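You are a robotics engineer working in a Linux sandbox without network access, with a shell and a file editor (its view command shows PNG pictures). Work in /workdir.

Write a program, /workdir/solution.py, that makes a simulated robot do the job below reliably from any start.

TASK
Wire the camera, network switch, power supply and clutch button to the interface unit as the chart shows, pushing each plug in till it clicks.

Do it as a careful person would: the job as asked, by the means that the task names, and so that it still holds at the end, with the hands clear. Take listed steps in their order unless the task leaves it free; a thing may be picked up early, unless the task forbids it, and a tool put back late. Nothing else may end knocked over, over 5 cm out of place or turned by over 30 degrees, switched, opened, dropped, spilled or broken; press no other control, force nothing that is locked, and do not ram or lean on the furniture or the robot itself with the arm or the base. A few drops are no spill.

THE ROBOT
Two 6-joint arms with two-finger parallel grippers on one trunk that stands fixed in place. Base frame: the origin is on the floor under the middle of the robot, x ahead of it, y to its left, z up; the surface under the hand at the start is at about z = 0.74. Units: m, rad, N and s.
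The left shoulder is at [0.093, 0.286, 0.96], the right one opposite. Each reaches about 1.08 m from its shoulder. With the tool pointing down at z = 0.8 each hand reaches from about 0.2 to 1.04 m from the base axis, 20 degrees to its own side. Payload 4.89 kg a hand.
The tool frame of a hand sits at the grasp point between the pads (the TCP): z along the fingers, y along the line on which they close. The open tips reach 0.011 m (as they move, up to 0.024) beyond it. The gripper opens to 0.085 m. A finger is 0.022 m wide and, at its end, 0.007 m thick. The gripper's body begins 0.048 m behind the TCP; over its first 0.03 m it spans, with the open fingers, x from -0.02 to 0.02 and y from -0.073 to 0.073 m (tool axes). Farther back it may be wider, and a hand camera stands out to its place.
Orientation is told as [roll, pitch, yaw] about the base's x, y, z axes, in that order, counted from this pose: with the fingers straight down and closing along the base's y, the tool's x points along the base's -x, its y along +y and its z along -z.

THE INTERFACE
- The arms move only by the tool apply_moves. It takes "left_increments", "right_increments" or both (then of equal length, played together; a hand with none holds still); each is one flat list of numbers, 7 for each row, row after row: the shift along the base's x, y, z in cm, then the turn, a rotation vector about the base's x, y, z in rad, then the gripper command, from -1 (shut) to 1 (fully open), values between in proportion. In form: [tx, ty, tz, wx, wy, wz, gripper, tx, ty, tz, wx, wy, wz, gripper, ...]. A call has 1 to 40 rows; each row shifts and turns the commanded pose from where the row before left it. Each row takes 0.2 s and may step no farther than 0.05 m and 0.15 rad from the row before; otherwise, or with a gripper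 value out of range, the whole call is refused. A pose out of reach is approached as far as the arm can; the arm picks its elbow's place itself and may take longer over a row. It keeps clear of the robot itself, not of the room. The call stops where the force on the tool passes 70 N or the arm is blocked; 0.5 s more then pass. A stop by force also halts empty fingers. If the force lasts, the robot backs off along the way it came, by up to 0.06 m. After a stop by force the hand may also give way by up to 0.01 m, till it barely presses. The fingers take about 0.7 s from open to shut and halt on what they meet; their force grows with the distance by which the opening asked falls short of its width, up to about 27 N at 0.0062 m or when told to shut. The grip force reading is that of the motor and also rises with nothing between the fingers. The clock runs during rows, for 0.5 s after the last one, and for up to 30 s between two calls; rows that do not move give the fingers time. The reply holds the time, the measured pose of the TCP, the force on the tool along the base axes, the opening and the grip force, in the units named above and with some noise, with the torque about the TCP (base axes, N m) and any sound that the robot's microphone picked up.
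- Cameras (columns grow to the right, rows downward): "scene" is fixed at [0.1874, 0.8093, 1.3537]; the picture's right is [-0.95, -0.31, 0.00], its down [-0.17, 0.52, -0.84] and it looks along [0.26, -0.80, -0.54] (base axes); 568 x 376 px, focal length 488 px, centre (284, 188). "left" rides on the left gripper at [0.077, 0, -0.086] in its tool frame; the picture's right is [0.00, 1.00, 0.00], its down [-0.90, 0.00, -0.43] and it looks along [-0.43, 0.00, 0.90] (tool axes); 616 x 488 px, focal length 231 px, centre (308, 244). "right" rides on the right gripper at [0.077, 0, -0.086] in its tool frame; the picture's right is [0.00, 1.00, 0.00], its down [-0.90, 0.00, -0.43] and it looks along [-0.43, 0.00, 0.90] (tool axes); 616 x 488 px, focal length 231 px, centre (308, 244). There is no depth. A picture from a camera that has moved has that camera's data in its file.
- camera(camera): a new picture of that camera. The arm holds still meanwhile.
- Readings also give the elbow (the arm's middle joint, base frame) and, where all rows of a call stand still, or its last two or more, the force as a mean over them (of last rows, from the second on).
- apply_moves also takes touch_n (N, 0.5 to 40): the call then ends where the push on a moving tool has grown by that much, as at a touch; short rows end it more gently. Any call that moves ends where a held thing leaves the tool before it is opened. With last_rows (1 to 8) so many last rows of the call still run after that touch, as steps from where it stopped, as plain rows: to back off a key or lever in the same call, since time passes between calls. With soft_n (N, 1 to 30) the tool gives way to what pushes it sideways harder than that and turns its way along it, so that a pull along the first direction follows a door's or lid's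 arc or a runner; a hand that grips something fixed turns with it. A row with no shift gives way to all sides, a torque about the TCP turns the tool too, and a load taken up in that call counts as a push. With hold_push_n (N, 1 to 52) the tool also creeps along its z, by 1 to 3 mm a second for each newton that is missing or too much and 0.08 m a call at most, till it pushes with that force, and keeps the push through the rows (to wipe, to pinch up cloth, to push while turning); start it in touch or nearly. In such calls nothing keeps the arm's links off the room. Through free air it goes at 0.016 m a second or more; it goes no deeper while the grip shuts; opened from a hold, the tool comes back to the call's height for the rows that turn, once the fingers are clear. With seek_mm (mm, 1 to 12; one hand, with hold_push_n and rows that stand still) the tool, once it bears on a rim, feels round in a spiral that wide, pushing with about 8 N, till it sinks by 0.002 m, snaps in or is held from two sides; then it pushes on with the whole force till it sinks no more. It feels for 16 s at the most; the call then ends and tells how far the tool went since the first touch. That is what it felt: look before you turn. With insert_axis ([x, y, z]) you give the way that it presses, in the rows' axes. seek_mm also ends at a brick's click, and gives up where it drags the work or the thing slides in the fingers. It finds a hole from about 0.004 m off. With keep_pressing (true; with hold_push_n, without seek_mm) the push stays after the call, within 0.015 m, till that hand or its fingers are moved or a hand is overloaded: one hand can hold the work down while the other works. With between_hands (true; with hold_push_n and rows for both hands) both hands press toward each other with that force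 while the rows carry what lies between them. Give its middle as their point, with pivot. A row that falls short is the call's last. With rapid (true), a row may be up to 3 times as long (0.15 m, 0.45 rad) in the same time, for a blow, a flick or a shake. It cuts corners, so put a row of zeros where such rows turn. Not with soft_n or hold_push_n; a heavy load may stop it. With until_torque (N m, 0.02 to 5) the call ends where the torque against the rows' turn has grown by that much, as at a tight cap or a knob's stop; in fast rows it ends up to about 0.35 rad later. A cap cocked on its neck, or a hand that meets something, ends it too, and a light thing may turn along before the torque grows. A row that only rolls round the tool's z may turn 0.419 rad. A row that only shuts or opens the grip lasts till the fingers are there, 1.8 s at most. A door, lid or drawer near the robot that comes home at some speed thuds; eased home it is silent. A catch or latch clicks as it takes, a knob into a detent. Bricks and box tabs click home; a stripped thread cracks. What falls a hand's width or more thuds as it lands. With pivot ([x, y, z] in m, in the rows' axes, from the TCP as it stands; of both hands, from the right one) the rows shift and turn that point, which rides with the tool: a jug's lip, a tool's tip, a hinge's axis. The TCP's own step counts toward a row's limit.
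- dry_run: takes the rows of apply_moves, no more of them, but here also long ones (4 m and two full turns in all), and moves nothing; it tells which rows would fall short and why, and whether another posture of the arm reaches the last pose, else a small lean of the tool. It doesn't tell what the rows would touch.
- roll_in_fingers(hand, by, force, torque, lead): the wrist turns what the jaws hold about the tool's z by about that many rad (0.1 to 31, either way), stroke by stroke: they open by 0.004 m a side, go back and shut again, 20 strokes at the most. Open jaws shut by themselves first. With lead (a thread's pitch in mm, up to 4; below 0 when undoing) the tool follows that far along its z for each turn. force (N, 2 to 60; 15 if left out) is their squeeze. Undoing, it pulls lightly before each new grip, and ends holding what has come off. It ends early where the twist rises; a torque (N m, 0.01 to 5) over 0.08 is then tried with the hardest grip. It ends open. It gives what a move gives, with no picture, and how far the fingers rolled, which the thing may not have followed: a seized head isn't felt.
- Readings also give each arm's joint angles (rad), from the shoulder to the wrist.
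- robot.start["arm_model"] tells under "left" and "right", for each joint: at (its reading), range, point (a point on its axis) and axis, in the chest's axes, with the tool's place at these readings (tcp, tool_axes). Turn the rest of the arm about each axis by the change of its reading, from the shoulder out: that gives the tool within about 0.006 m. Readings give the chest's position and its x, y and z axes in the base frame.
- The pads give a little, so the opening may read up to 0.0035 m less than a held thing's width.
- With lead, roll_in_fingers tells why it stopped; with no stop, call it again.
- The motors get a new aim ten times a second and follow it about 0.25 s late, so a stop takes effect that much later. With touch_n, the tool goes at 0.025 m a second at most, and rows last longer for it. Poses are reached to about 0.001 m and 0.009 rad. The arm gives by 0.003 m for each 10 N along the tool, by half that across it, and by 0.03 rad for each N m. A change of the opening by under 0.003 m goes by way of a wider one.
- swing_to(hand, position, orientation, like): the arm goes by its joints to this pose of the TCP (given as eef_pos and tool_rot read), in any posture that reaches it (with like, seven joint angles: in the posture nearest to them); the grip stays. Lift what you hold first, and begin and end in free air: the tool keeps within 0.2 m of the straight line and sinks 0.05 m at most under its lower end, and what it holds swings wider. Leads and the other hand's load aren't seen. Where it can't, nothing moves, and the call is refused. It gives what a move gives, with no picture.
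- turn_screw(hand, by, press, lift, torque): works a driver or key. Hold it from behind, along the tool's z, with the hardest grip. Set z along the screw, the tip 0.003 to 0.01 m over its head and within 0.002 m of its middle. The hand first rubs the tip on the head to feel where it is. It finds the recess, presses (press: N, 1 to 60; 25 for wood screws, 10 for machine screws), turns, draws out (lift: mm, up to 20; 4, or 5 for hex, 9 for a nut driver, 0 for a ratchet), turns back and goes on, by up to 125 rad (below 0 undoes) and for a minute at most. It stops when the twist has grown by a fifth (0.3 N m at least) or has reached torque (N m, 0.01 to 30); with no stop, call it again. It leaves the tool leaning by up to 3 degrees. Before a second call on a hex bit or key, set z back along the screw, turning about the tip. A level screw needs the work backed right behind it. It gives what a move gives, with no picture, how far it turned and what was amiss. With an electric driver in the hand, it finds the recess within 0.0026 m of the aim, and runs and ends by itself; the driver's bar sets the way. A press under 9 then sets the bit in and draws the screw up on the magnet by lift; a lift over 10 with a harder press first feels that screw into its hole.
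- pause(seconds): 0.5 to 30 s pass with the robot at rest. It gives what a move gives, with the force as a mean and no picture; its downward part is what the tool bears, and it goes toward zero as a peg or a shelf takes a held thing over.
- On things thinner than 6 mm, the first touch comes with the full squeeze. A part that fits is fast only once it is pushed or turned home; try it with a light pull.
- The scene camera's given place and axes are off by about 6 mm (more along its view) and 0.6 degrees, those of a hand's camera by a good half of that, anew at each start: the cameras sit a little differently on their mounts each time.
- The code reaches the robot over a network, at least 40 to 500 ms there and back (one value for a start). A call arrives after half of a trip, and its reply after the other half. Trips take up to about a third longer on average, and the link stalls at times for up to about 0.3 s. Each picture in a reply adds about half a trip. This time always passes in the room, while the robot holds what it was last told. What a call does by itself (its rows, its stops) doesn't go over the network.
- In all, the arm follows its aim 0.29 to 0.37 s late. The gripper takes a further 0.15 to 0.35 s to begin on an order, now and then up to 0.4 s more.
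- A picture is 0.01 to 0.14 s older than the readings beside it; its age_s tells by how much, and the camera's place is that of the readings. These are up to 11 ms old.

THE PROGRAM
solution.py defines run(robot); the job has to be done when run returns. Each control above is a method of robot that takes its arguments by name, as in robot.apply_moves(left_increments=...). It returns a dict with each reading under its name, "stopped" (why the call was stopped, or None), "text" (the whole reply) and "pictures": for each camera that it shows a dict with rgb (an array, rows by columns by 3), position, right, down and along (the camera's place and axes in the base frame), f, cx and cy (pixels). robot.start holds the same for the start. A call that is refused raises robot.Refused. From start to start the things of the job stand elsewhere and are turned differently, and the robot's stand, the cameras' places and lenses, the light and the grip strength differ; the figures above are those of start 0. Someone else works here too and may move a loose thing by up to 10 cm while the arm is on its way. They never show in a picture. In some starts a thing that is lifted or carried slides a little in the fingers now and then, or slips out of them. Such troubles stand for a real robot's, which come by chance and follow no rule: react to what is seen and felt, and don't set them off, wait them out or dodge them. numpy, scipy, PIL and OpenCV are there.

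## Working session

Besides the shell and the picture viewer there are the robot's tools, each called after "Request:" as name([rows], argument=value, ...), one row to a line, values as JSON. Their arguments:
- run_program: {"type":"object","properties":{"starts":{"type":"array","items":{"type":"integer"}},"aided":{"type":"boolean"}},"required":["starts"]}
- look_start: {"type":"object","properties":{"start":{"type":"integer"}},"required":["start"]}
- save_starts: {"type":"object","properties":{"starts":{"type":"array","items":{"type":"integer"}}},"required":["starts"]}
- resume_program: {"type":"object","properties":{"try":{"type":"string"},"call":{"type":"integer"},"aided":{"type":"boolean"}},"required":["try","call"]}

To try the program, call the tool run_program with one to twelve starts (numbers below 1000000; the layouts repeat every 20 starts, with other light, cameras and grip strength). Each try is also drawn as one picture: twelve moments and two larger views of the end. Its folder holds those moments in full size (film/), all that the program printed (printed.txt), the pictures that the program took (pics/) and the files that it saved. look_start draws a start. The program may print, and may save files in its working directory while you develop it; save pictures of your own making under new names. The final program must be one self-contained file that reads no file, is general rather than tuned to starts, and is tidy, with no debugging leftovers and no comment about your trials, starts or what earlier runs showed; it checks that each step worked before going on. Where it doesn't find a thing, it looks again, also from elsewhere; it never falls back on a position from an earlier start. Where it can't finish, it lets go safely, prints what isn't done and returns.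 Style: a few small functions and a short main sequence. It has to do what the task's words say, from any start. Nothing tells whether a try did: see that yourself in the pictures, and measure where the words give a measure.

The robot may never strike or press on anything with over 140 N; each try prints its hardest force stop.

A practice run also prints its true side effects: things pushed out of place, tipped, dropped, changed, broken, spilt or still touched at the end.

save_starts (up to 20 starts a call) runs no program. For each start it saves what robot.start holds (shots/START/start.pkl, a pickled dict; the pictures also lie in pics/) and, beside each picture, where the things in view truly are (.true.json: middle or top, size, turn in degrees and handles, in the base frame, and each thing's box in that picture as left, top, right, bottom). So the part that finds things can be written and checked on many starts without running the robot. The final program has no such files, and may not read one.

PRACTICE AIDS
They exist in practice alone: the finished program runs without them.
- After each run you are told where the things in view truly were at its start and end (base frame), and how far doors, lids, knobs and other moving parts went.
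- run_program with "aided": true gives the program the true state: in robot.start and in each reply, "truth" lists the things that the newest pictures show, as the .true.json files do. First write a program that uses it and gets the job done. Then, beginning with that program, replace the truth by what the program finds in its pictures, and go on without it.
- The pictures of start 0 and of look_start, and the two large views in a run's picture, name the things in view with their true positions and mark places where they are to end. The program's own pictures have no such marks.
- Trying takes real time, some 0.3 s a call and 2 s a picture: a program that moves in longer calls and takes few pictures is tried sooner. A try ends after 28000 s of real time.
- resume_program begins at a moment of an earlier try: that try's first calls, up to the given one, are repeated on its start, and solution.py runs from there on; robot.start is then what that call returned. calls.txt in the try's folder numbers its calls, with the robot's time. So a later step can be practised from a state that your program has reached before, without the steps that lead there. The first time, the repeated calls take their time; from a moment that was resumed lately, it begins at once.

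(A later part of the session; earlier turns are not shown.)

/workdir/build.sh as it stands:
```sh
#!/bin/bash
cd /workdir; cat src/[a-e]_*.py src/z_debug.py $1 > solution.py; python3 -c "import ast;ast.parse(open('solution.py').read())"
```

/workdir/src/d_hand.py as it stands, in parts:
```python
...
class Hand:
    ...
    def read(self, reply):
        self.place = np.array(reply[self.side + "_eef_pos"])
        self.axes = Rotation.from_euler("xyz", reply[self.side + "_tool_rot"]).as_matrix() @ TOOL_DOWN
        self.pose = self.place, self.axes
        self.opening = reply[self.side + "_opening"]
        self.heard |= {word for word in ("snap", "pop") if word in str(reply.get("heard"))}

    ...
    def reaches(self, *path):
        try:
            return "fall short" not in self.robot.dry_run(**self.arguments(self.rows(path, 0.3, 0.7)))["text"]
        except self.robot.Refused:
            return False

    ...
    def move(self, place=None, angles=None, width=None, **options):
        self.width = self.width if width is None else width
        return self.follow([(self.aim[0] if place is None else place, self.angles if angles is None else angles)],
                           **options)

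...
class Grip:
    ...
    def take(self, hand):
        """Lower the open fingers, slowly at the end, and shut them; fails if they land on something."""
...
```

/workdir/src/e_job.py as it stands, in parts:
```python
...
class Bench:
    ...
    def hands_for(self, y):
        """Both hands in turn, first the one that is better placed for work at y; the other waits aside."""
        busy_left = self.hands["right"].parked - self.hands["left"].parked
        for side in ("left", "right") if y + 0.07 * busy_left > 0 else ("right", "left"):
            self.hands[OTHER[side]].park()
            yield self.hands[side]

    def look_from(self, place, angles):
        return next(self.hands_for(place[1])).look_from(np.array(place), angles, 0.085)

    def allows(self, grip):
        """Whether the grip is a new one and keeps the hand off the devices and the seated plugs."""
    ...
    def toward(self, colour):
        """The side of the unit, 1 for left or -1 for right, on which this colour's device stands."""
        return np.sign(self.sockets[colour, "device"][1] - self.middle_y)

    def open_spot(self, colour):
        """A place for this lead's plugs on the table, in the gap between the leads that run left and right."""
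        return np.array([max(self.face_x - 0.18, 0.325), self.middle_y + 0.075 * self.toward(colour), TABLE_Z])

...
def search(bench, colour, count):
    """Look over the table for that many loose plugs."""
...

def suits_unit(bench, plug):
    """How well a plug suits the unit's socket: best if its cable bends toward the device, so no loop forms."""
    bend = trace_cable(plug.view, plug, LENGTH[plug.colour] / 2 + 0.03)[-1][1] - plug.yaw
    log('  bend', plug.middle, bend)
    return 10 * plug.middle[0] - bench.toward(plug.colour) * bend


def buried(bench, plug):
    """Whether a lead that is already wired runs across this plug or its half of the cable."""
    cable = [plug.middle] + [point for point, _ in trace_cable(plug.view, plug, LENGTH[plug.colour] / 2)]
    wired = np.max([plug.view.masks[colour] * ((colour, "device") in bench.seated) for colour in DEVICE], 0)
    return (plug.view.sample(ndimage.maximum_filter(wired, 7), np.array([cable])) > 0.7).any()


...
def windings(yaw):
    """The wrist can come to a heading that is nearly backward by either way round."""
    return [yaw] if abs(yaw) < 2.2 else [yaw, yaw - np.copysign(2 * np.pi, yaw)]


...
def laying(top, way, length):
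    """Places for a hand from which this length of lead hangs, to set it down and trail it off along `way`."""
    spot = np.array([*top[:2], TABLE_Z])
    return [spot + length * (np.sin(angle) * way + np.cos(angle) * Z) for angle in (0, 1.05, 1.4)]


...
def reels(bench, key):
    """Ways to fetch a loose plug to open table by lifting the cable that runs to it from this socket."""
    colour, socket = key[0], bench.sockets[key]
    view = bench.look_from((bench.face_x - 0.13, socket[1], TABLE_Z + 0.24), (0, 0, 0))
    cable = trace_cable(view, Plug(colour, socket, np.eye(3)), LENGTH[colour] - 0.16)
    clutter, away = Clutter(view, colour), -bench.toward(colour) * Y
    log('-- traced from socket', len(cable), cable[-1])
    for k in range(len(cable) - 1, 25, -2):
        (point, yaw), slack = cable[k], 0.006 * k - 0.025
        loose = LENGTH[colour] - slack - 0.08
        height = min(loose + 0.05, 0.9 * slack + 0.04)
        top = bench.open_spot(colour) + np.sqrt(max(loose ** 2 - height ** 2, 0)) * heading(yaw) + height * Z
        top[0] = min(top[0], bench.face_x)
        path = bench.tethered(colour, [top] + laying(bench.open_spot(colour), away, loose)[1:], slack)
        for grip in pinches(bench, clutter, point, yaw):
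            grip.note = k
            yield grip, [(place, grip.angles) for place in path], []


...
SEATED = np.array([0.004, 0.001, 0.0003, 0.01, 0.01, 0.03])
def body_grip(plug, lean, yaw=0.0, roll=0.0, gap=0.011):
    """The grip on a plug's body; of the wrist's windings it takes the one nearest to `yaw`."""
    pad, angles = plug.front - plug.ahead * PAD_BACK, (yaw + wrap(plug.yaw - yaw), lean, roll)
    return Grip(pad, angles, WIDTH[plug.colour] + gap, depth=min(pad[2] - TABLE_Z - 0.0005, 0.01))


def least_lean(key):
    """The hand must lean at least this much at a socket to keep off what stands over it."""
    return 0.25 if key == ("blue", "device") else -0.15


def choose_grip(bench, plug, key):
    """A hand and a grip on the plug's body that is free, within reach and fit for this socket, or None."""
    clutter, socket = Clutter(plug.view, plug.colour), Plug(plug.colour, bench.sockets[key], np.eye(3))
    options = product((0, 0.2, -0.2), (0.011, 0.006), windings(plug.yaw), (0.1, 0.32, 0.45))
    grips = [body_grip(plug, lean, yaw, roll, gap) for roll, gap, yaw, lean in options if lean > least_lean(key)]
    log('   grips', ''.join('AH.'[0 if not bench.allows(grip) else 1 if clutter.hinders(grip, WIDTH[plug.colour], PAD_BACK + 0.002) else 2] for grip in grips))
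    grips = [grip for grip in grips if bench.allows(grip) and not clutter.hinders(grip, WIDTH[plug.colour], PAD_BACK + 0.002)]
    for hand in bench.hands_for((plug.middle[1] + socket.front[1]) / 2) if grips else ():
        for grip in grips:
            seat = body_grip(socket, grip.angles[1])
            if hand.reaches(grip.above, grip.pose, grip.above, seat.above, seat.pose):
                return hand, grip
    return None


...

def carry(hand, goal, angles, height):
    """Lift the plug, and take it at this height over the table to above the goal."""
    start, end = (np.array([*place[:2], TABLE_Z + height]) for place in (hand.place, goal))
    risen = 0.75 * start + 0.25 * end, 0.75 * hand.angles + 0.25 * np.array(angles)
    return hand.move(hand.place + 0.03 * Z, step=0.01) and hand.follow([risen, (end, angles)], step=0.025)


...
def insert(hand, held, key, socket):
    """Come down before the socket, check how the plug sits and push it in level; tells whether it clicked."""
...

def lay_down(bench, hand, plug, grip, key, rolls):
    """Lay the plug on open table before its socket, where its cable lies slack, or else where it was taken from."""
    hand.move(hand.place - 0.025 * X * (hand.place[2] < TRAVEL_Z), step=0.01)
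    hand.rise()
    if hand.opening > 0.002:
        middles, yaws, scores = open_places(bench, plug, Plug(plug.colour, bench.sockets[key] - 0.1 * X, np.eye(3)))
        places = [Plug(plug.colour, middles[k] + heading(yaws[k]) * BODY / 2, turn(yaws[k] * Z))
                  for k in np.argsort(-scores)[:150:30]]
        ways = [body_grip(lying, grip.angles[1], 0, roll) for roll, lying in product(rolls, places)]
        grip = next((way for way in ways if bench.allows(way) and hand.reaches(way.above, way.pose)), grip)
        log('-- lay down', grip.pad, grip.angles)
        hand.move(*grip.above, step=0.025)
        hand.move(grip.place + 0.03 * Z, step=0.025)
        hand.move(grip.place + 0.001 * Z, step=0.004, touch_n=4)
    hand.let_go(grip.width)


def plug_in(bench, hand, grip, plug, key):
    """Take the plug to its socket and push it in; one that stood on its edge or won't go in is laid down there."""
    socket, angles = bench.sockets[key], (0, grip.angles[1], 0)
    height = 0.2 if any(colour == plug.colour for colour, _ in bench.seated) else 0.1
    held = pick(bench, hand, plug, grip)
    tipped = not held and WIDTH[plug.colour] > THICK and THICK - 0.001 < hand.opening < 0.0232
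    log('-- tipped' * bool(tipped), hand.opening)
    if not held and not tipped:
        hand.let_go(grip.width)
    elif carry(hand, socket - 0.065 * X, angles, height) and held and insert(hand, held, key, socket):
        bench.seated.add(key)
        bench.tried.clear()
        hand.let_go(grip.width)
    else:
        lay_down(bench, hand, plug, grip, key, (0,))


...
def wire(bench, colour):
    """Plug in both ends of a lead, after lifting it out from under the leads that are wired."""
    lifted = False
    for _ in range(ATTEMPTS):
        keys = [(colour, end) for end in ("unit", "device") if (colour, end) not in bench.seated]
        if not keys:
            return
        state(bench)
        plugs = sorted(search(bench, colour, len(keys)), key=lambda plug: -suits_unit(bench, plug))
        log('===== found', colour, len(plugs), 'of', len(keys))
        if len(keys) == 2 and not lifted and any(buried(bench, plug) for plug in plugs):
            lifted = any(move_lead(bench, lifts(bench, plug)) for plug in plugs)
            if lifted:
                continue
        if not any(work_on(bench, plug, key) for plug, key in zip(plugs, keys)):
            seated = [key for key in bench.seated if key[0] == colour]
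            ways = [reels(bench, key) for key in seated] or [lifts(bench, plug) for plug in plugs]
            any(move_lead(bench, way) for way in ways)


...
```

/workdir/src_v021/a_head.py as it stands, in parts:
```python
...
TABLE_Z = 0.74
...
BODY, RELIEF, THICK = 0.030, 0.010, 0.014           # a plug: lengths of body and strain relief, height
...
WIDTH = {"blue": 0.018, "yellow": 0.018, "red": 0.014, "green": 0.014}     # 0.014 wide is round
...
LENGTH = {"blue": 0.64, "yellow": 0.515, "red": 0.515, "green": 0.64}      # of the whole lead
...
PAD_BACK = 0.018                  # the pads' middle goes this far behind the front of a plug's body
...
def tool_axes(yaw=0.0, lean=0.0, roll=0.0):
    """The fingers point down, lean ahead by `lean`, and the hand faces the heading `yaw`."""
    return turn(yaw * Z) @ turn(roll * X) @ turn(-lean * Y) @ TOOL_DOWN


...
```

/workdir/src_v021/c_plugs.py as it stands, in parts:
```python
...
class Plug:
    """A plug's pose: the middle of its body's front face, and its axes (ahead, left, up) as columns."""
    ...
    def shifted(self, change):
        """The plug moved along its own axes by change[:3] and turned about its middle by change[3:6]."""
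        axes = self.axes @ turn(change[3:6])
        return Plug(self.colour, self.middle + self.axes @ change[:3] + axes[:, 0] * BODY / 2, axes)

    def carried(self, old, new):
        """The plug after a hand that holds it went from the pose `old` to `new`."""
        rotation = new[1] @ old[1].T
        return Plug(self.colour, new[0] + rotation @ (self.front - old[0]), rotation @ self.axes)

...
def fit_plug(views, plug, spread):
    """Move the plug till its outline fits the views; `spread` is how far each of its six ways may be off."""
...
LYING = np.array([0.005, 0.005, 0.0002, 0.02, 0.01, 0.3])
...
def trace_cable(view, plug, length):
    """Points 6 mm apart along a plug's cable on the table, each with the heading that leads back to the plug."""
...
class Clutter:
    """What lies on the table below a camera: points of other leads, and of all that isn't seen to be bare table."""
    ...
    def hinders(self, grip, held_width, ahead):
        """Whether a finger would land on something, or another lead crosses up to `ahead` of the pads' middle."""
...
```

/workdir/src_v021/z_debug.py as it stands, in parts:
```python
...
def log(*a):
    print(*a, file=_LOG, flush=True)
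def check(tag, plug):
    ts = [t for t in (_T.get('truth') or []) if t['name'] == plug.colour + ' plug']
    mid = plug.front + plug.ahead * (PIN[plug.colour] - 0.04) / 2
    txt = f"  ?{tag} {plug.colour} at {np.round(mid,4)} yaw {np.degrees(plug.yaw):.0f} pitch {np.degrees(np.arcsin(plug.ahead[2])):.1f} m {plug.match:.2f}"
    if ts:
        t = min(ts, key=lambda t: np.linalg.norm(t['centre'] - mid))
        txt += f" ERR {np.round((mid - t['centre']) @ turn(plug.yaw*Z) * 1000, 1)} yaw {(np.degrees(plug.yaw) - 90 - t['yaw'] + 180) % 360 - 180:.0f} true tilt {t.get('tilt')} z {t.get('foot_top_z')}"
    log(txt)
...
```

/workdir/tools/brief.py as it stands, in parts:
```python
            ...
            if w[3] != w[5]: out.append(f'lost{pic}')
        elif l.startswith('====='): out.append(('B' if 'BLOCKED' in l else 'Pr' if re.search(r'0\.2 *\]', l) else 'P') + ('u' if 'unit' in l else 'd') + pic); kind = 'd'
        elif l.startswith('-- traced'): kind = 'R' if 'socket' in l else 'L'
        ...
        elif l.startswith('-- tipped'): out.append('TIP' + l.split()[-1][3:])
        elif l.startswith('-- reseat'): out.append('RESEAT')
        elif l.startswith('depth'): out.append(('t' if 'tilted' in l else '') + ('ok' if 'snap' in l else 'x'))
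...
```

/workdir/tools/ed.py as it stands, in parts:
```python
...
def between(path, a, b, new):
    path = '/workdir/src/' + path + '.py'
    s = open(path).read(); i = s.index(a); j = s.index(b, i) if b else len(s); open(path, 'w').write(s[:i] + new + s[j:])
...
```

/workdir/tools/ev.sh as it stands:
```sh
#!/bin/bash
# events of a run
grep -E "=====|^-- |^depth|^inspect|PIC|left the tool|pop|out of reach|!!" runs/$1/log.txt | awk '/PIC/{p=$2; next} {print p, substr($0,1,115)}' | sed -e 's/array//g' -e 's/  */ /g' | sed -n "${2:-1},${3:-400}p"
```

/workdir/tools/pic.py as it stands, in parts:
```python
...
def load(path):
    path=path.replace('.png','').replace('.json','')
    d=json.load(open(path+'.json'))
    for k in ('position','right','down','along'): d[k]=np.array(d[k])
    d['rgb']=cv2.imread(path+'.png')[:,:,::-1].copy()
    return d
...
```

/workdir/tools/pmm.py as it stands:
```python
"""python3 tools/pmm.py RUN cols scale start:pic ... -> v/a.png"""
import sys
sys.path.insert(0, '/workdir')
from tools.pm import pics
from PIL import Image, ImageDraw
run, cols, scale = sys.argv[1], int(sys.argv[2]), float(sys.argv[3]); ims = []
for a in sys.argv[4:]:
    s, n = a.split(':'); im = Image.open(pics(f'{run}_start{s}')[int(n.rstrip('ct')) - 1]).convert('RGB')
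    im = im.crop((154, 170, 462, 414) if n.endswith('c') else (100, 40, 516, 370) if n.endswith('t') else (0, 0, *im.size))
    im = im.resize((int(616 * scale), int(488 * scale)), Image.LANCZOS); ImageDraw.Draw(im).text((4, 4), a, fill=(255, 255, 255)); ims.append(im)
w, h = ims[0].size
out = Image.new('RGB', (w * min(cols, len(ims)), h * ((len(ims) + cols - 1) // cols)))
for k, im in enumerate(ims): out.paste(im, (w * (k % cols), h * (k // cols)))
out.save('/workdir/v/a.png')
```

```bash
cd /workdir && tools/ev.sh 024_start12 | cut -c1-130; grep -E "\?(above|fit)" runs/024_start12/log.txt | cut -c1-140; python3 tools/pmm.py 024 5 0.62 12:21t 12:24t 12:27t 12:31t 12:34t 12:36t 12:38t 12:39t 12:42t 12:45t 12:48t 12:50t 12:53t 12:56t 12:60t
```

```text
PIC20 ===== found yellow 2 of 2
PIC21 ===== ('yellow', 'device') ('left', ([ 2.1244, 0.1 , -0.2 ]))
PIC22 #59 t106/136 l n22 [0.5038, 0.027, 0.8404] [-0.14, -0.1, 1.464] F [0.0, -0.8, -0.3] op 0.0001 stopped in row 9 (le
PIC23 ===== found yellow 2 of 2
PIC24 ===== ('yellow', 'device') ('left', ([ 1.9051, 0.1 , -0.2 ]))
PIC25 -- tipped 0.0194
PIC25 -- lay down [0.4125 0.1393 0.747 ] [0. 0.1 0. ]
PIC26 ===== found yellow 2 of 2
PIC27 ===== ('yellow', 'device') ('left', ([0.5797, 0.1 , 0. ]))
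PIC29 depth [0.0123 0.0001 0.0002] {'snap'}
PIC30 ===== found yellow 1 of 1
PIC31 ===== ('yellow', 'unit') BLOCKED
PIC31 -- drag left [ 0.4481 -0.036 0.743 ] [1.2935 0. 0. ] 4 0 (0, ([ 0.4355, -0.0007, 0.747 ]), np.float6
PIC31 -- moved True
PIC33 ===== found yellow 1 of 1
PIC34 ===== ('yellow', 'unit') BLOCKED
PIC34 -- drag left [0.412 0.0215 0.743 ] [-1.5343 0. 0. ] 4 0 (0, ([0.4155, 0.0793, 0.747 ]), np.float64(-
PIC34 -- moved False
PIC36 -- traced from socket 59 (([0.4868, 0.0801, 0.743 ]), np.float64(-0.4000000000000036))
PIC36 -- drag left [0.4977 0.0751 0.743 ] [-0.45 0. 0. ] 3 0 56
PIC36 -- moved True
PIC38 ===== found yellow 1 of 1
PIC39 ===== ('yellow', 'unit') ('left', ([-1.5433, 0.1 , 0. ]))
PIC41 ===== found yellow 1 of 1
PIC42 ===== ('yellow', 'unit') BLOCKED
PIC42 -- drag left [0.3459 0.0629 0.743 ] [-1.5462 0. 0. ] 4 0 (0, ([0.3655, 0.0893, 0.747 ]), np.float64(-
PIC42 -- moved True
PIC44 ===== found yellow 1 of 1
PIC45 ===== ('yellow', 'unit') ('left', ([-1.8457, 0.1 , 0. ]))
PIC46 -- tipped 0.0139
PIC46 -- lay down [0.4134 0.0914 0.747 ] [-0.8 0.1 0. ]
PIC47 ===== found yellow 1 of 1
PIC48 ===== ('yellow', 'unit') ('left', ([-1.68, 0.1 , 0. ]))
PIC49 -- tipped 0.0143
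PIC49 -- lay down [0.3525 0.1693 0.747 ] [0. 0.1 0. ]
PIC50 ===== found yellow 1 of 1
PIC52 -- traced from socket 2 (([0.5363, 0.249 , 0.743 ]), np.float64(0.0))
PIC52 -- no way 0
PIC53 ===== found blue 2 of 2
PIC54 ===== ('blue', 'device') ('left', ([2.0167, 0.32 , 0. ]))
PIC54 #237 t442/688 l n24 [0.3866, 0.0093, 0.8998] [0.0, -0.326, 2.016] F [0.5, -0.1, -0.9] op 0.0296 heard: pop
PIC56 ===== found blue 2 of 2
PIC57 ===== ('blue', 'device') ('left', ([1.9798, 0.32 , 0. ]))
PIC59 depth [0.0092 0.0003 0. ] {'snap', 'pop'}
PIC60 ===== found blue 1 of 1
PIC61 ===== ('blue', 'unit') ('left', ([-3.1886, 0.1 , 0. ]))
PIC63 depth [0.0094 0.0004 0.0005] {'snap', 'pop'}
PIC65 inspect ('blue', 'unit') 0.87 [1.1384 0.32 0.0121]
PIC66 inspect ('blue', 'device') 0.83 [0.8726 0.1745 0.0105]
PIC66 inspect ('yellow', 'device') 0.27 [-16.4091 2.8389 -0.0657]
  ?above yellow at [ 0.5066 -0.065   0.747 ] yaw 122 pitch -0.0 m 0.91 ERR [-1.1  0.1  0. ] yaw 1 true tilt 90 z [0.74, 0.754]
  ?above yellow at [ 0.5121 -0.0466  0.747 ] yaw 109 pitch -0.0 m 0.91 ERR [-0.6  0.1  0. ] yaw -1 true tilt 90 z [0.74, 0.754]
  ?above yellow at [0.4035 0.1529 0.747 ] yaw 33 pitch -0.0 m 0.90 ERR [-0.2 -1.2  0. ] yaw -1 true tilt 90 z [0.74, 0.754]
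  ?fit yellow at [0.5097 0.25   0.7712] yaw 0 pitch -3.0 m 0.95 ERR [ 1.7  0.  -1.8] yaw 0 true tilt 90 z [0.765, 0.78]
  ?above yellow at [ 0.4393 -0.0667  0.747 ] yaw -106 pitch 0.0 m 0.90 ERR [-0.3  0.2  0. ] yaw 0 true tilt 91 z [0.74, 0.755]
  ?above yellow at [ 0.413  -0.0104  0.747 ] yaw -88 pitch -0.0 m 0.89 ERR [0.4 0.  0. ] yaw -1 true tilt 90 z [0.74, 0.754]
  ?above yellow at [0.3466 0.0308 0.747 ] yaw -88 pitch -0.0 m 0.90 ERR [ 0.3  0.6 -4. ] yaw 1 true tilt 90 z [0.74, 0.762]
  ?above yellow at [0.3466 0.0309 0.747 ] yaw -89 pitch 0.0 m 0.90 ERR [ 0.1  0.6 -4. ] yaw 0 true tilt 90 z [0.74, 0.762]
  ?above yellow at [0.3593 0.0877 0.747 ] yaw -106 pitch -0.0 m 0.82 ERR [ 0.2  0.4 -2. ] yaw 7 true tilt 90 z [0.74, 0.758]
  ?above yellow at [0.3828 0.0949 0.747 ] yaw -96 pitch -0.0 m 0.82 ERR [-0.   0.8 -2. ] yaw 17 true tilt 90 z [0.74, 0.758]
  ?above blue at [0.382 0.015 0.747] yaw 116 pitch -0.0 m 0.93 ERR [-1.3 -0.5  0. ] yaw 1 true tilt 90 z [0.74, 0.754]
  ?above blue at [0.3898 0.0266 0.747 ] yaw 113 pitch -0.0 m 0.93 ERR [-0.3  0.4  0. ] yaw 0 true tilt 90 z [0.74, 0.754]
  ?fit blue at [0.5119 0.3736 0.7708] yaw -0 pitch -4.3 m 0.93 ERR [ 1.9 -0.4 -1.2] yaw -0 true tilt 90 z [0.764, 0.779]
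  ?above blue at [ 0.3092 -0.007   0.747 ] yaw 177 pitch -0.0 m 0.94 ERR [-0.3  0.9  0. ] yaw 0 true tilt 90 z [0.74, 0.754]
  ?fit blue at [0.5105 0.0732 0.7715] yaw -0 pitch -3.6 m 0.94 ERR [ 1.5 -0.8  0.5] yaw -0 true tilt 90 z [0.764, 0.778]
```

View /workdir/v/a.png

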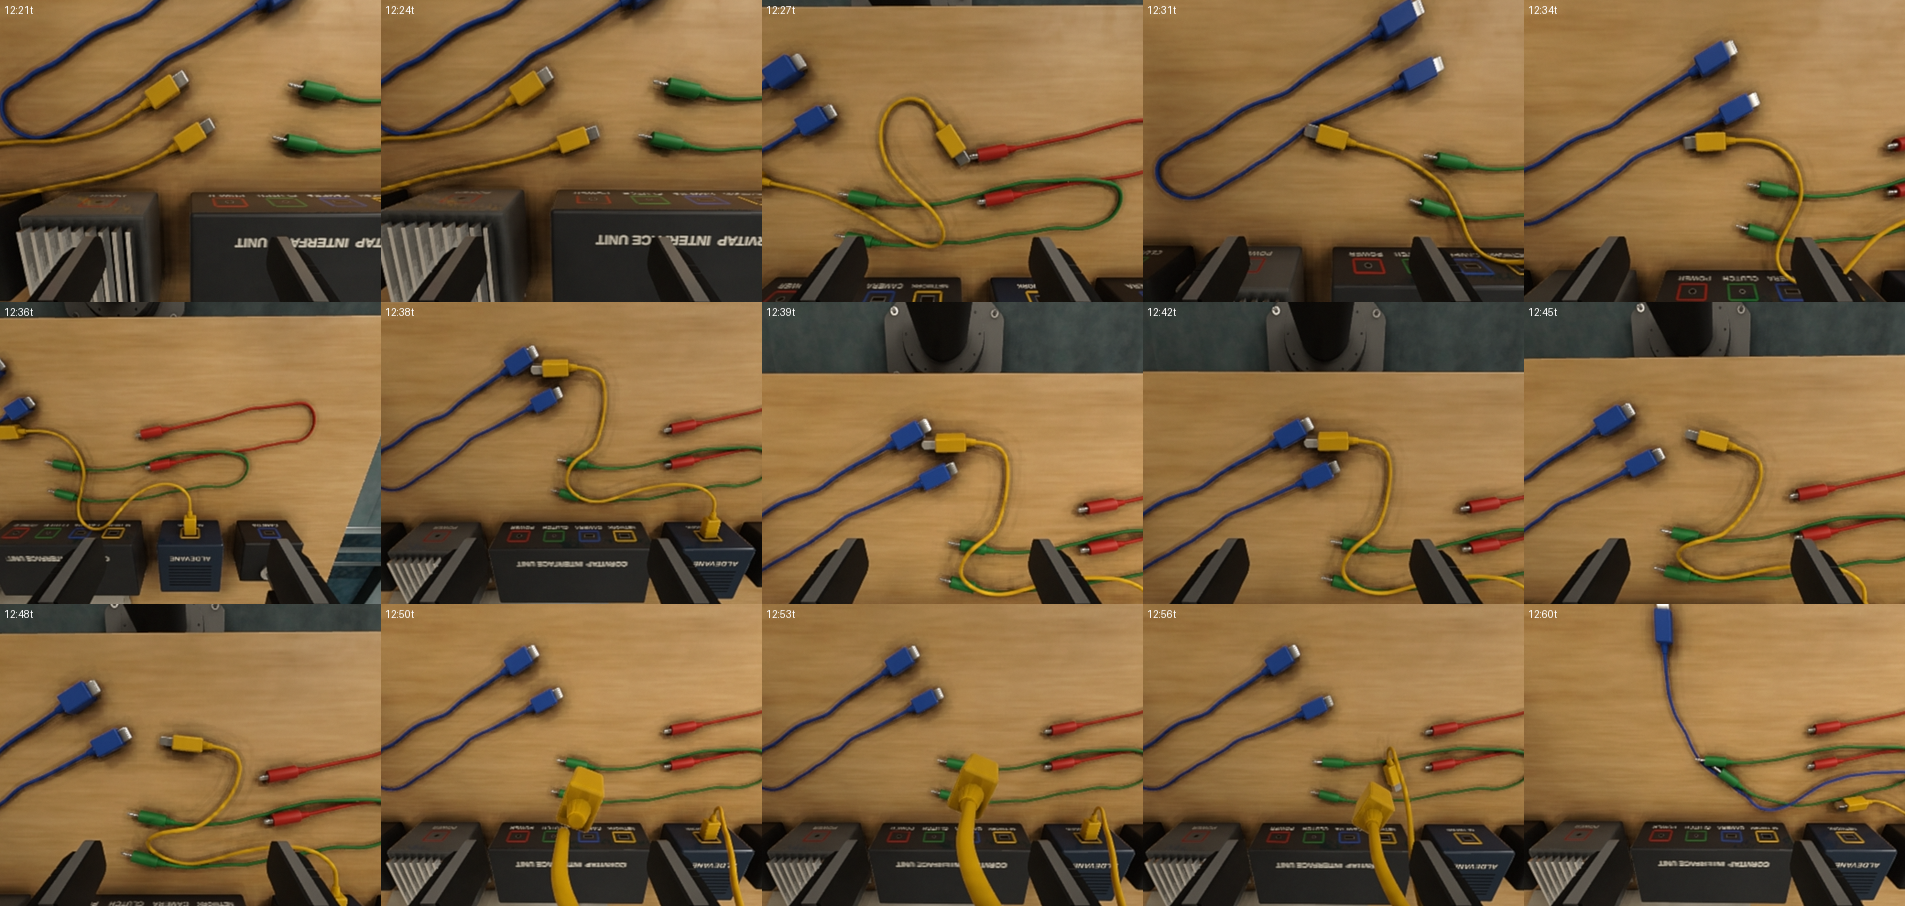

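```bash
cd /workdir && awk '/PIC49/{f=1} /PIC50/{f=0} f' runs/024_start12/log.txt | grep -v STATE | cut -c1-150; tools/ev.sh 024_start19 | sed -n '10,22p' | cut -c1-130; ls runs/024_start12/film; python3 tools/pmm.py 024 4 0.75 19:28 19:31 19:32 19:36 19:37 19:41 19:42 12:52
```

```text
#212 PIC49 left
  ?close yellow at [0.3823 0.092  0.7469] yaw -96 pitch -0.0 m 0.80 ERR [ 3.   0.6 -2.1] yaw 17 true tilt 90 z [0.74, 0.758]
#213 t397/572 l n2 [0.3834, 0.0983, 0.7868] [0.005, -0.098, -1.686] F [0.2, -0.2, 0.6] op 0.0293 
#214 t399/574 l n9 [0.3837, 0.0983, 0.7648] [0.005, -0.099, -1.686] F [0.5, 0.2, 0.3] op 0.0293 {'touch_n': 4}
#215 t401/576 l n2 [0.3838, 0.0983, 0.7654] [0.007, -0.099, -1.686] F [-0.55, -0.1, 1.56] op 0.0143 
-- tipped 0.0143
#216 t402/580 l n4 [0.3847, 0.0986, 0.7959] [0.007, -0.099, -1.686] F [0.5, -0.4, 0.6] op 0.0143 
#217 t406/589 l n18 [0.502, 0.1277, 0.9403] [0.004, -0.096, -0.007] F [0.0, 0.0, 0.0] op 0.0143 
#218 t407/590 l n1 [0.5032, 0.1275, 0.9401] [0.004, -0.094, -0.009] F [-0.1, -0.5, 0.3] op 0.0143 
-- lay down [0.3525 0.1693 0.747 ] [0.  0.1 0. ]
#220 t410/596 l n7 [0.3523, 0.1686, 0.8997] [0.004, -0.096, -0.009] F [0.5, 0.2, -0.5] op 0.0143 
#221 t411/600 l n5 [0.3524, 0.1677, 0.7944] [0.004, -0.096, -0.009] F [-0.1, -0.4, 0.3] op 0.0143 
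#222 t414/606 l n8 [0.3519, 0.1684, 0.7671] [0.004, -0.096, -0.009] F [0.2, -0.4, 0.8] op 0.0143 {'touch_n': 4} stopped in row 8 (left hand): the forc
#223 t415/610 l n2 [0.3519, 0.1684, 0.7671] [0.004, -0.096, -0.009] F [-0.03, -0.13, 0.12] op 0.0287 
#224 t417/613 l n4 [0.347, 0.1693, 0.8168] [0.004, -0.096, -0.009] F [0.4, 0.1, 0.7] op 0.0287 
#225 t418/616 l n3 [0.3366, 0.1698, 0.8995] [0.002, -0.096, -0.009] F [0.4, 0.2, -0.7] op 0.0287 
#226 t420/621 l n7 [0.4451, 0.0502, 0.9599] [-0.003, -0.007, 0.0] F [0.4, -0.09, -0.82] op 0.085 
PIC35 ===== found blue 0 of 1
PIC36 -- traced from socket 49 (([0.314, 0.208, 0.743]), np.float64(-0.3500000000000001))
PIC36 -- drag left [0.3598 0.2139 0.743 ] [0.3 0. 0. ] 3 0 40
PIC36 -- moved True
PIC41 ===== found blue 0 of 1
PIC42 -- traced from socket 1 (([0.591 , 0.2751, 0.743 ]), np.float64(0.0))
PIC42 -- no way 0
PIC46 ===== found blue 0 of 1
PIC47 -- traced from socket 1 (([0.5913, 0.2755, 0.743 ]), np.float64(0.0))
PIC47 -- no way 0
PIC51 ===== found blue 0 of 1
PIC52 -- traced from socket 1 (([0.5911, 0.2755, 0.743 ]), np.float64(0.0))
PIC52 -- no way 0
00_0s.png
01_33s.png
02_59s.png
03_94s.png
04_126s.png
05_159s.png
06_215s.png
07_257s.png
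08_314s.png
09_374s.png
10_465s.png
11_553s.png
```

View /workdir/v/a.png

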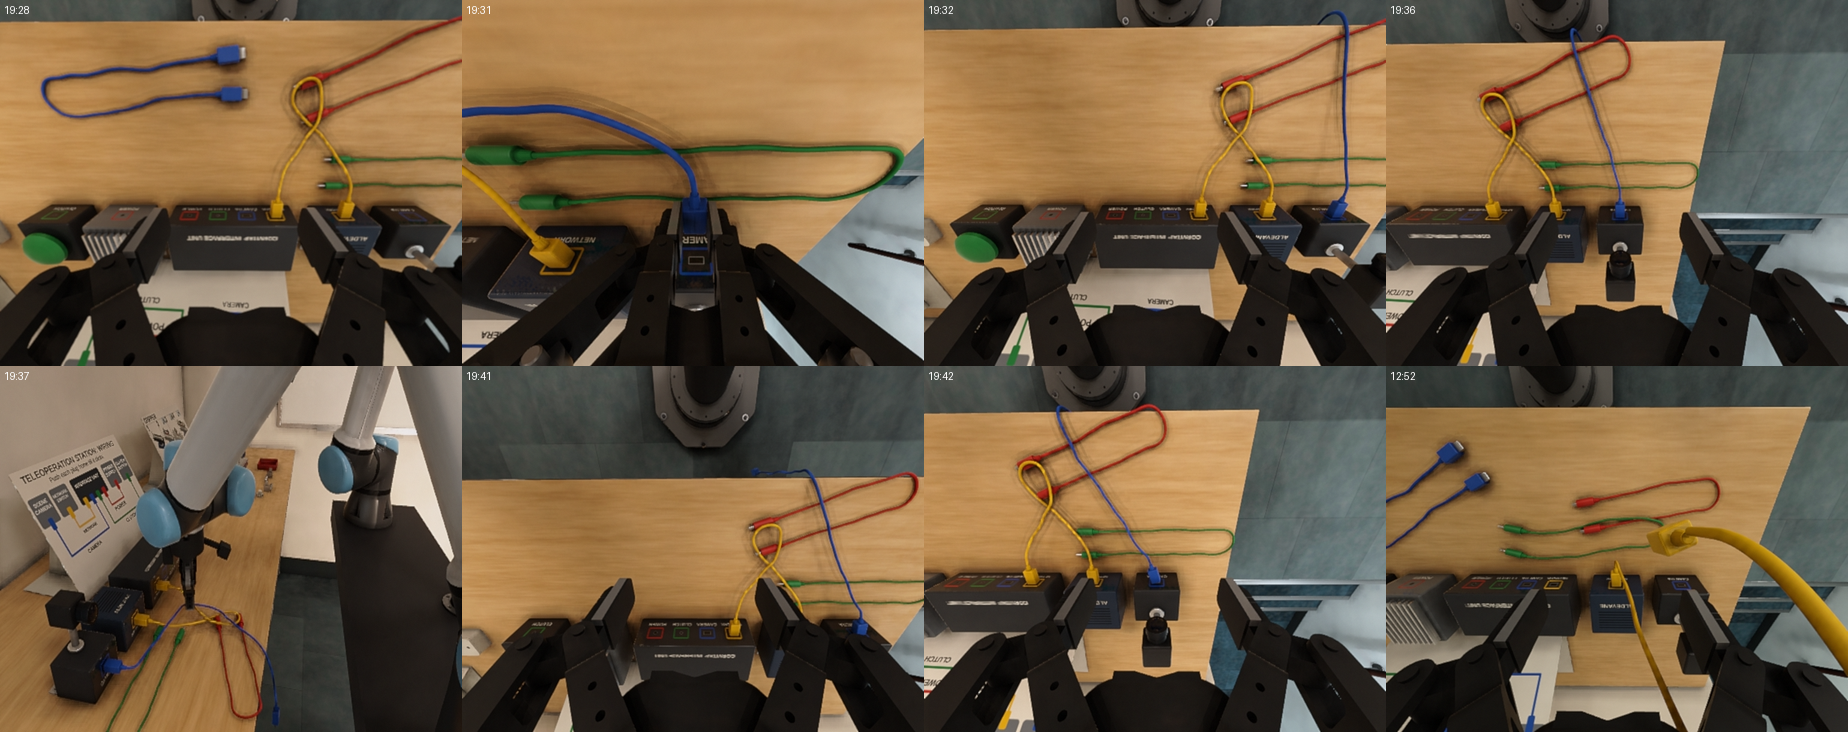

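```bash
cd /workdir && for f in runs/024_start{1,11,12,16}/log.txt; do grep -A17 "===== .*0\.2 *\]" $f | grep -E "op |fit" | sed -n '4,12p' | awk '/fit/{printf "FIT %s ", $0; next} {for(i=1;i<=NF;i++) if($i=="op") printf "%s ", $(i+1)} END{print ""}' | cut -c1-200; done; sed -n '/^#5[5-9] /p' runs/024_start12/log.txt | cut -c1-220; grep -A17 "Pru\|===== ('yellow', 'unit').*0\.2 *\]" runs/024_start1/log.txt | cut -c1-130 | head -16; python3 - <<'EOF'
import json,glob
f=sorted(glob.glob('/workdir/shots/0/**/*scene.true.json',recursive=True))[0]
t=json.load(open(f)); t=t['things'] if isinstance(t,dict) else t
for x in t: print({k:v for k,v in x.items() if k in('name','size','centre','top')})
EOF
```

```text
0.0298 0.0298 0.0191 0.0191 0.0191 0.0191 FIT   ?fit yellow at [0.459  0.1987 0.7713] yaw 0 pitch -5.8 m 0.92 ERR [ 1.  -0.3 -1.7] yaw -1 true tilt 90 z [0.764, 0.782] 0.0191 0.0291 
0.0289 0.0289 0.0191 0.0191 0.0191 0.0191 FIT   ?fit yellow at [0.6102 0.1989 0.771 ] yaw -0 pitch -6.2 m 0.93 ERR [ 1.2 -0.1 -1. ] yaw -1 true tilt 90 z [0.764, 0.781] 0.0191 
0.0287 0.0282 0.0192 0.0192 0.0001 0.0001 0.0001 0.0287 0.0287 
0.0289 0.0289 0.0191 0.0191 0.0187 0.0187 FIT   ?fit yellow at [0.408  0.1484 0.7723] yaw 1 pitch -2.6 m 0.94 ERR [ 0.  -0.6 -0.7] yaw -0 true tilt 90 z [0.765, 0.781] 0.0187 
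#55 t98/127 l n1 [0.5015, -0.0759, 0.7901] [-0.202, -0.098, 2.126] F [-0.8, 0.4, 0.1] op 0.0287 
#56 t100/129 l n9 [0.5052, -0.0734, 0.7694] [-0.202, -0.098, 2.126] F [0.8, 0.4, -0.3] op 0.0282 {'touch_n': 4}
#57 t102/131 l n2 [0.5052, -0.0734, 0.7697] [-0.202, -0.098, 2.126] F [0.15, -0.25, 0.65] op 0.0192 
#58 t103/132 l n4 [0.5055, -0.0728, 0.8002] [-0.202, -0.098, 2.126] F [0.3, -0.5, -0.3] op 0.0192 
#59 t106/136 l n22 [0.5038, 0.027, 0.8404] [-0.14, -0.1, 1.464] F [0.0, -0.8, -0.3] op 0.0001  stopped in row 9 (left hand): the held thing left the tool; the commanded pose is now the measured one
===== ('yellow', 'unit') ('right', array([3.7137, 0.1   , 0.2   ]))
#89 t161/219 r n39 [0.3143, -0.0751, 0.8988] [0.2, -0.097, -2.588] F [0.0, 0.2, -0.6] op 0.0291 
#90 t163/220 r n5 [0.3154, -0.0763, 0.8176] [0.201, -0.098, -2.587] F [0.54, 0.04, -0.52] op 0.0291 
#91 PIC26 right
  ?close yellow at [ 0.3129 -0.0831  0.747 ] yaw -146 pitch -0.1 m 0.86 ERR [-1.2 -0.3 -0. ] yaw 1 true tilt 90 z [0.74, 0.754]
#92 t164/223 r n2 [0.3131, -0.0708, 0.7899] [0.201, -0.098, -2.578] F [-0.1, -0.3, 0.3] op 0.0291 
#93 t166/224 r n1 [0.3126, -0.0723, 0.7898] [0.201, -0.098, -2.578] F [0.6, 0.6, 0.4] op 0.0291 
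#94 t167/225 r n1 [0.3142, -0.0716, 0.7903] [0.201, -0.098, -2.578] F [-0.5, -0.1, 0.1] op 0.0291 
#95 t169/227 r n9 [0.3156, -0.0751, 0.7688] [0.201, -0.098, -2.578] F [0.3, 0.2, -1.2] op 0.0291 {'touch_n': 4}
#96 t171/229 r n2 [0.3156, -0.0751, 0.769] [0.201, -0.098, -2.578] F [-0.02, -0.02, 0.23] op 0.0195 
-- tipped 0.0195
#97 t173/232 r n4 [0.3159, -0.0738, 0.7986] [0.201, -0.098, -2.578] F [-0.5, 0.1, 0.8] op 0.0195 
#98 t181/248 r n36 [0.4508, 0.0762, 0.9395] [-0.002, -0.103, 0.007] F [0.5, 0.1, 0.5] op 0.0195 
#99 t182/250 r n1 [0.4503, 0.075, 0.9395] [-0.002, -0.105, 0.007] F [0.9, 0.2, -0.6] op 0.0195 
-- lay down [0.3918 0.2197 0.747 ] [0.  0.1 0. ]
#101 t185/258 r n7 [0.3895, 0.2188, 0.9015] [-0.002, -0.105, 0.007] F [-0.7, -0.1, 0.7] op 0.0195 
{'name': 'blue lead', 'centre': [0.416, -0.094, 0.743]}
{'name': 'blue plug', 'centre': [0.387, 0.067, 0.747], 'size': [0.018, 0.014, 0.049]}
{'name': 'blue plug', 'centre': [0.339, 0.05, 0.747], 'size': [0.018, 0.014, 0.049]}
{'name': 'yellow lead', 'centre': [0.495, -0.057, 0.743]}
{'name': 'yellow plug', 'centre': [0.499, 0.079, 0.747], 'size': [0.018, 0.014, 0.053]}
{'name': 'yellow plug', 'centre': [0.449, 0.071, 0.747], 'size': [0.018, 0.014, 0.053]}
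{'name': 'red lead', 'centre': [0.376, 0.281, 0.743]}
{'name': 'red plug', 'centre': [0.391, 0.148, 0.747], 'size': [0.014, 0.014, 0.05]}
{'name': 'red plug', 'centre': [0.341, 0.151, 0.747], 'size': [0.014, 0.014, 0.05]}
{'name': 'green lead', 'centre': [0.5, 0.353, 0.743]}
{'name': 'green plug', 'centre': [0.539, 0.192, 0.747], 'size': [0.014, 0.014, 0.054]}
{'name': 'green plug', 'centre': [0.489, 0.187, 0.747], 'size': [0.014, 0.014, 0.054]}
```

```bash
cd /workdir && python3 - <<'EOF'
import sys; sys.path.insert(0,'/workdir')
from tools.ed import *
between(J, "def suits_unit(", "def buried", '''def suits_unit(bench, plug, plugs):
    """How well a plug suits the unit's socket: best if its lead bends toward the device, so that no loop forms."""
    bend = trace_cable(plug.view, plug, LENGTH[plug.colour] / 2 + 0.03)[-1][1] - plug.yaw
    aside = sum((other.middle - plug.middle) @ plug.axes[:, 1] for other in plugs)
    log('  bend', plug.middle, bend, aside)
    return bench.toward(plug.colour) * (np.clip(20 * aside, -1, 1) - bend)


''')
sub(J, "        plugs = sorted(search(bench, colour, len(keys)), key=lambda plug: -suits_unit(bench, plug))\n",
       "        found = search(bench, colour, len(keys))\n        plugs = sorted(found, key=lambda plug: -suits_unit(bench, plug, found))\n")
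sub(J, "    cable = trace_cable(view, Plug(colour, socket, np.eye(3)), LENGTH[colour] - 0.16)\n    clutter, away = Clutter(view, colour), -bench.toward(colour) * Y\n",
       "    cable = trace_cable(view, fit_plug([view], Plug(colour, socket, np.eye(3)), SEATED), LENGTH[colour] - 0.16)\n    clutter, away = Clutter(view, colour), -bench.toward(colour) * Y\n    spot = np.array([bench.open_spot(colour)[0], socket[1], TABLE_Z])\n")
sub(J, "        top = bench.open_spot(colour) + np.sqrt(", "        top = spot + np.sqrt(")
sub(J, "[top] + laying(bench.open_spot(colour), away, loose)[1:]", "[top] + laying(spot, away, loose)[1:]")
between(J, "def choose_grip(", "def carry", '''def free_grips(bench, plug, key):
    """The grips on a plug's body that are free and fit for this socket; the hand rolls no more than it has to."""
    clutter, width = Clutter(plug.view, plug.colour), WIDTH[plug.colour]
    options = list(product((0.011, 0.006), windings(plug.yaw), (0.1, 0.32, 0.45)))
    for roll in (0, 0.12, -0.12, 0.2, -0.2):
        grips = [body_grip(plug, lean, yaw, roll, gap) for gap, yaw, lean in options if lean > least_lean(key)]
        grips = [grip for grip in grips if bench.allows(grip) and not clutter.hinders(grip, width, PAD_BACK + 0.002)]
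        if grips:
            return grips
    return []


def choose_grip(bench, plug, key):
    """A hand and a free grip with which it reaches both the plug and the socket, or None."""
    grips, socket = free_grips(bench, plug, key), Plug(plug.colour, bench.sockets[key], np.eye(3))
    log('   grips', len(grips))
    for hand in bench.hands_for((plug.middle[1] + socket.front[1]) / 2) if grips else ():
        for grip in grips:
            seat = body_grip(socket, grip.angles[1])
            if hand.reaches(grip.above, grip.pose, grip.above, seat.above, seat.pose):
                return hand, grip
    return None


def holds_squarely(hand, plug):
    return abs(hand.opening - WIDTH[plug.colour]) < 0.0018


def regrip(bench, hand, plug, grip):
    """Roll the hand round a flat plug that its cable has tipped onto a corner, till the fingers meet its sides."""
    for roll in (0.5, -0.5, 0.75, -0.75):
        rolled = body_grip(plug, grip.angles[1], grip.angles[0], roll)
        if not holds_squarely(hand, plug) and bench.allows(rolled) and hand.reaches(rolled.pose, rolled.above):
            hand.move(width=rolled.width, rest=1)
            rolled.take(hand)
            log('-- regrip', roll, hand.opening)


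def pick(bench, hand, plug, grip):
    """Shut the fingers on the plug; gives it as it sits in the tool's frame, or None if it isn't held squarely."""
    hand.move(*grip.above, grip.width)
    seen = fit_plug([hand.look_from(grip.place + 0.05 * Z, grip.angles)], plug, LYING)
    check('close', seen)
    bench.tried.append(grip.pad)
    if seen.match < 0.4 or np.linalg.norm(seen.middle - plug.middle) > 0.007:
        return None
    seen, (yaw, lean, roll) = seen if seen.match > 0.6 else plug, grip.angles
    grip = body_grip(seen, lean, yaw, roll, grip.width - WIDTH[plug.colour])
    if grip.take(hand) and THICK < WIDTH[plug.colour] < hand.opening - 0.0018:
        log('-- corner', hand.opening)
        seen = seen.shifted(np.array([-0.002, 0, 0.0035, 0, 0, 0]))
        regrip(bench, hand, seen, grip)
    if not holds_squarely(hand, plug):
        return None
    axes = hand.axes @ tool_axes(0, lean, 0).T
    held = Plug(plug.colour, seen.front - axes[:, 1] * ((seen.front - hand.place) @ axes[:, 1]), axes)
    return held.carried(hand.pose, (np.zeros(3), np.eye(3)))


''')
sub(J, "def lay_down(bench, hand, plug, grip, key, rolls):", "def lay_down(bench, hand, plug, grip, key):")
sub(J, "        ways = [body_grip(lying, grip.angles[1], 0, roll) for roll, lying in product(rolls, places)]", "        ways = [body_grip(lying, grip.angles[1]) for lying in places]")
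sub(J, "lay_down(bench, hand, plug, grip, key, (0,))", "lay_down(bench, hand, plug, grip, key)")
EOF
python3 - <<'EOF'
import re
s=open('/workdir/tools/brief.py').read()
s=s.replace("        elif l.startswith('-- reseat')","        elif l.startswith('-- corner'): out.append('COR' + l.split()[-1][3:])\n        elif l.startswith('-- regrip'): out.append('rg' + l.split()[2] + ':' + l.split()[-1][3:])\n        elif l.startswith('-- reseat')").replace(r"r'0\.2 *\]'", r"r'0\.(2|12) *\]'")
open('/workdir/tools/brief.py','w').write(s)
EOF
grep -n "'Pr'" tools/brief.py | cut -c1-200; sed -n '/^def plug_in/,/^def work_on/p' src/e_job.py
```

```text
12:        elif l.startswith('====='): out.append(('B' if 'BLOCKED' in l else 'Pr' if re.search(r'0\.(2|12) *\]', l) else 'P') + ('u' if 'unit' in l else 'd') + pic); kind = 'd'
def plug_in(bench, hand, grip, plug, key):
    """Take the plug to its socket and push it in; one that stood on its edge or won't go in is laid down there."""
    socket, angles = bench.sockets[key], (0, grip.angles[1], 0)
    height = 0.2 if any(colour == plug.colour for colour, _ in bench.seated) else 0.1
    held = pick(bench, hand, plug, grip)
    tipped = not held and WIDTH[plug.colour] > THICK and THICK - 0.001 < hand.opening < 0.0232
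    log('-- tipped' * bool(tipped), hand.opening)
    if not held and not tipped:
        hand.let_go(grip.width)
    elif carry(hand, socket - 0.065 * X, angles, height) and held and insert(hand, held, key, socket):
        bench.seated.add(key)
        bench.tried.clear()
        hand.let_go(grip.width)
    else:
        lay_down(bench, hand, plug, grip, key)


def work_on(bench, plug, key):
```

```bash
cd /workdir && python3 - <<'EOF'
import sys; sys.path.insert(0,'/workdir')
from tools.ed import *
sub(J, "    tipped = not held and WIDTH[plug.colour] > THICK and THICK - 0.001 < hand.opening < 0.0232\n    log('-- tipped' * bool(tipped), hand.opening)\n    if not held and not tipped:",
       "    tipped = WIDTH[plug.colour] > THICK and not hand.width and THICK - 0.001 < hand.opening < 0.0232\n    log('-- tipped' * bool(tipped and not held), hand.opening)\n    if not held and not tipped:")
EOF
./build.sh
```

```text
(no output)
```

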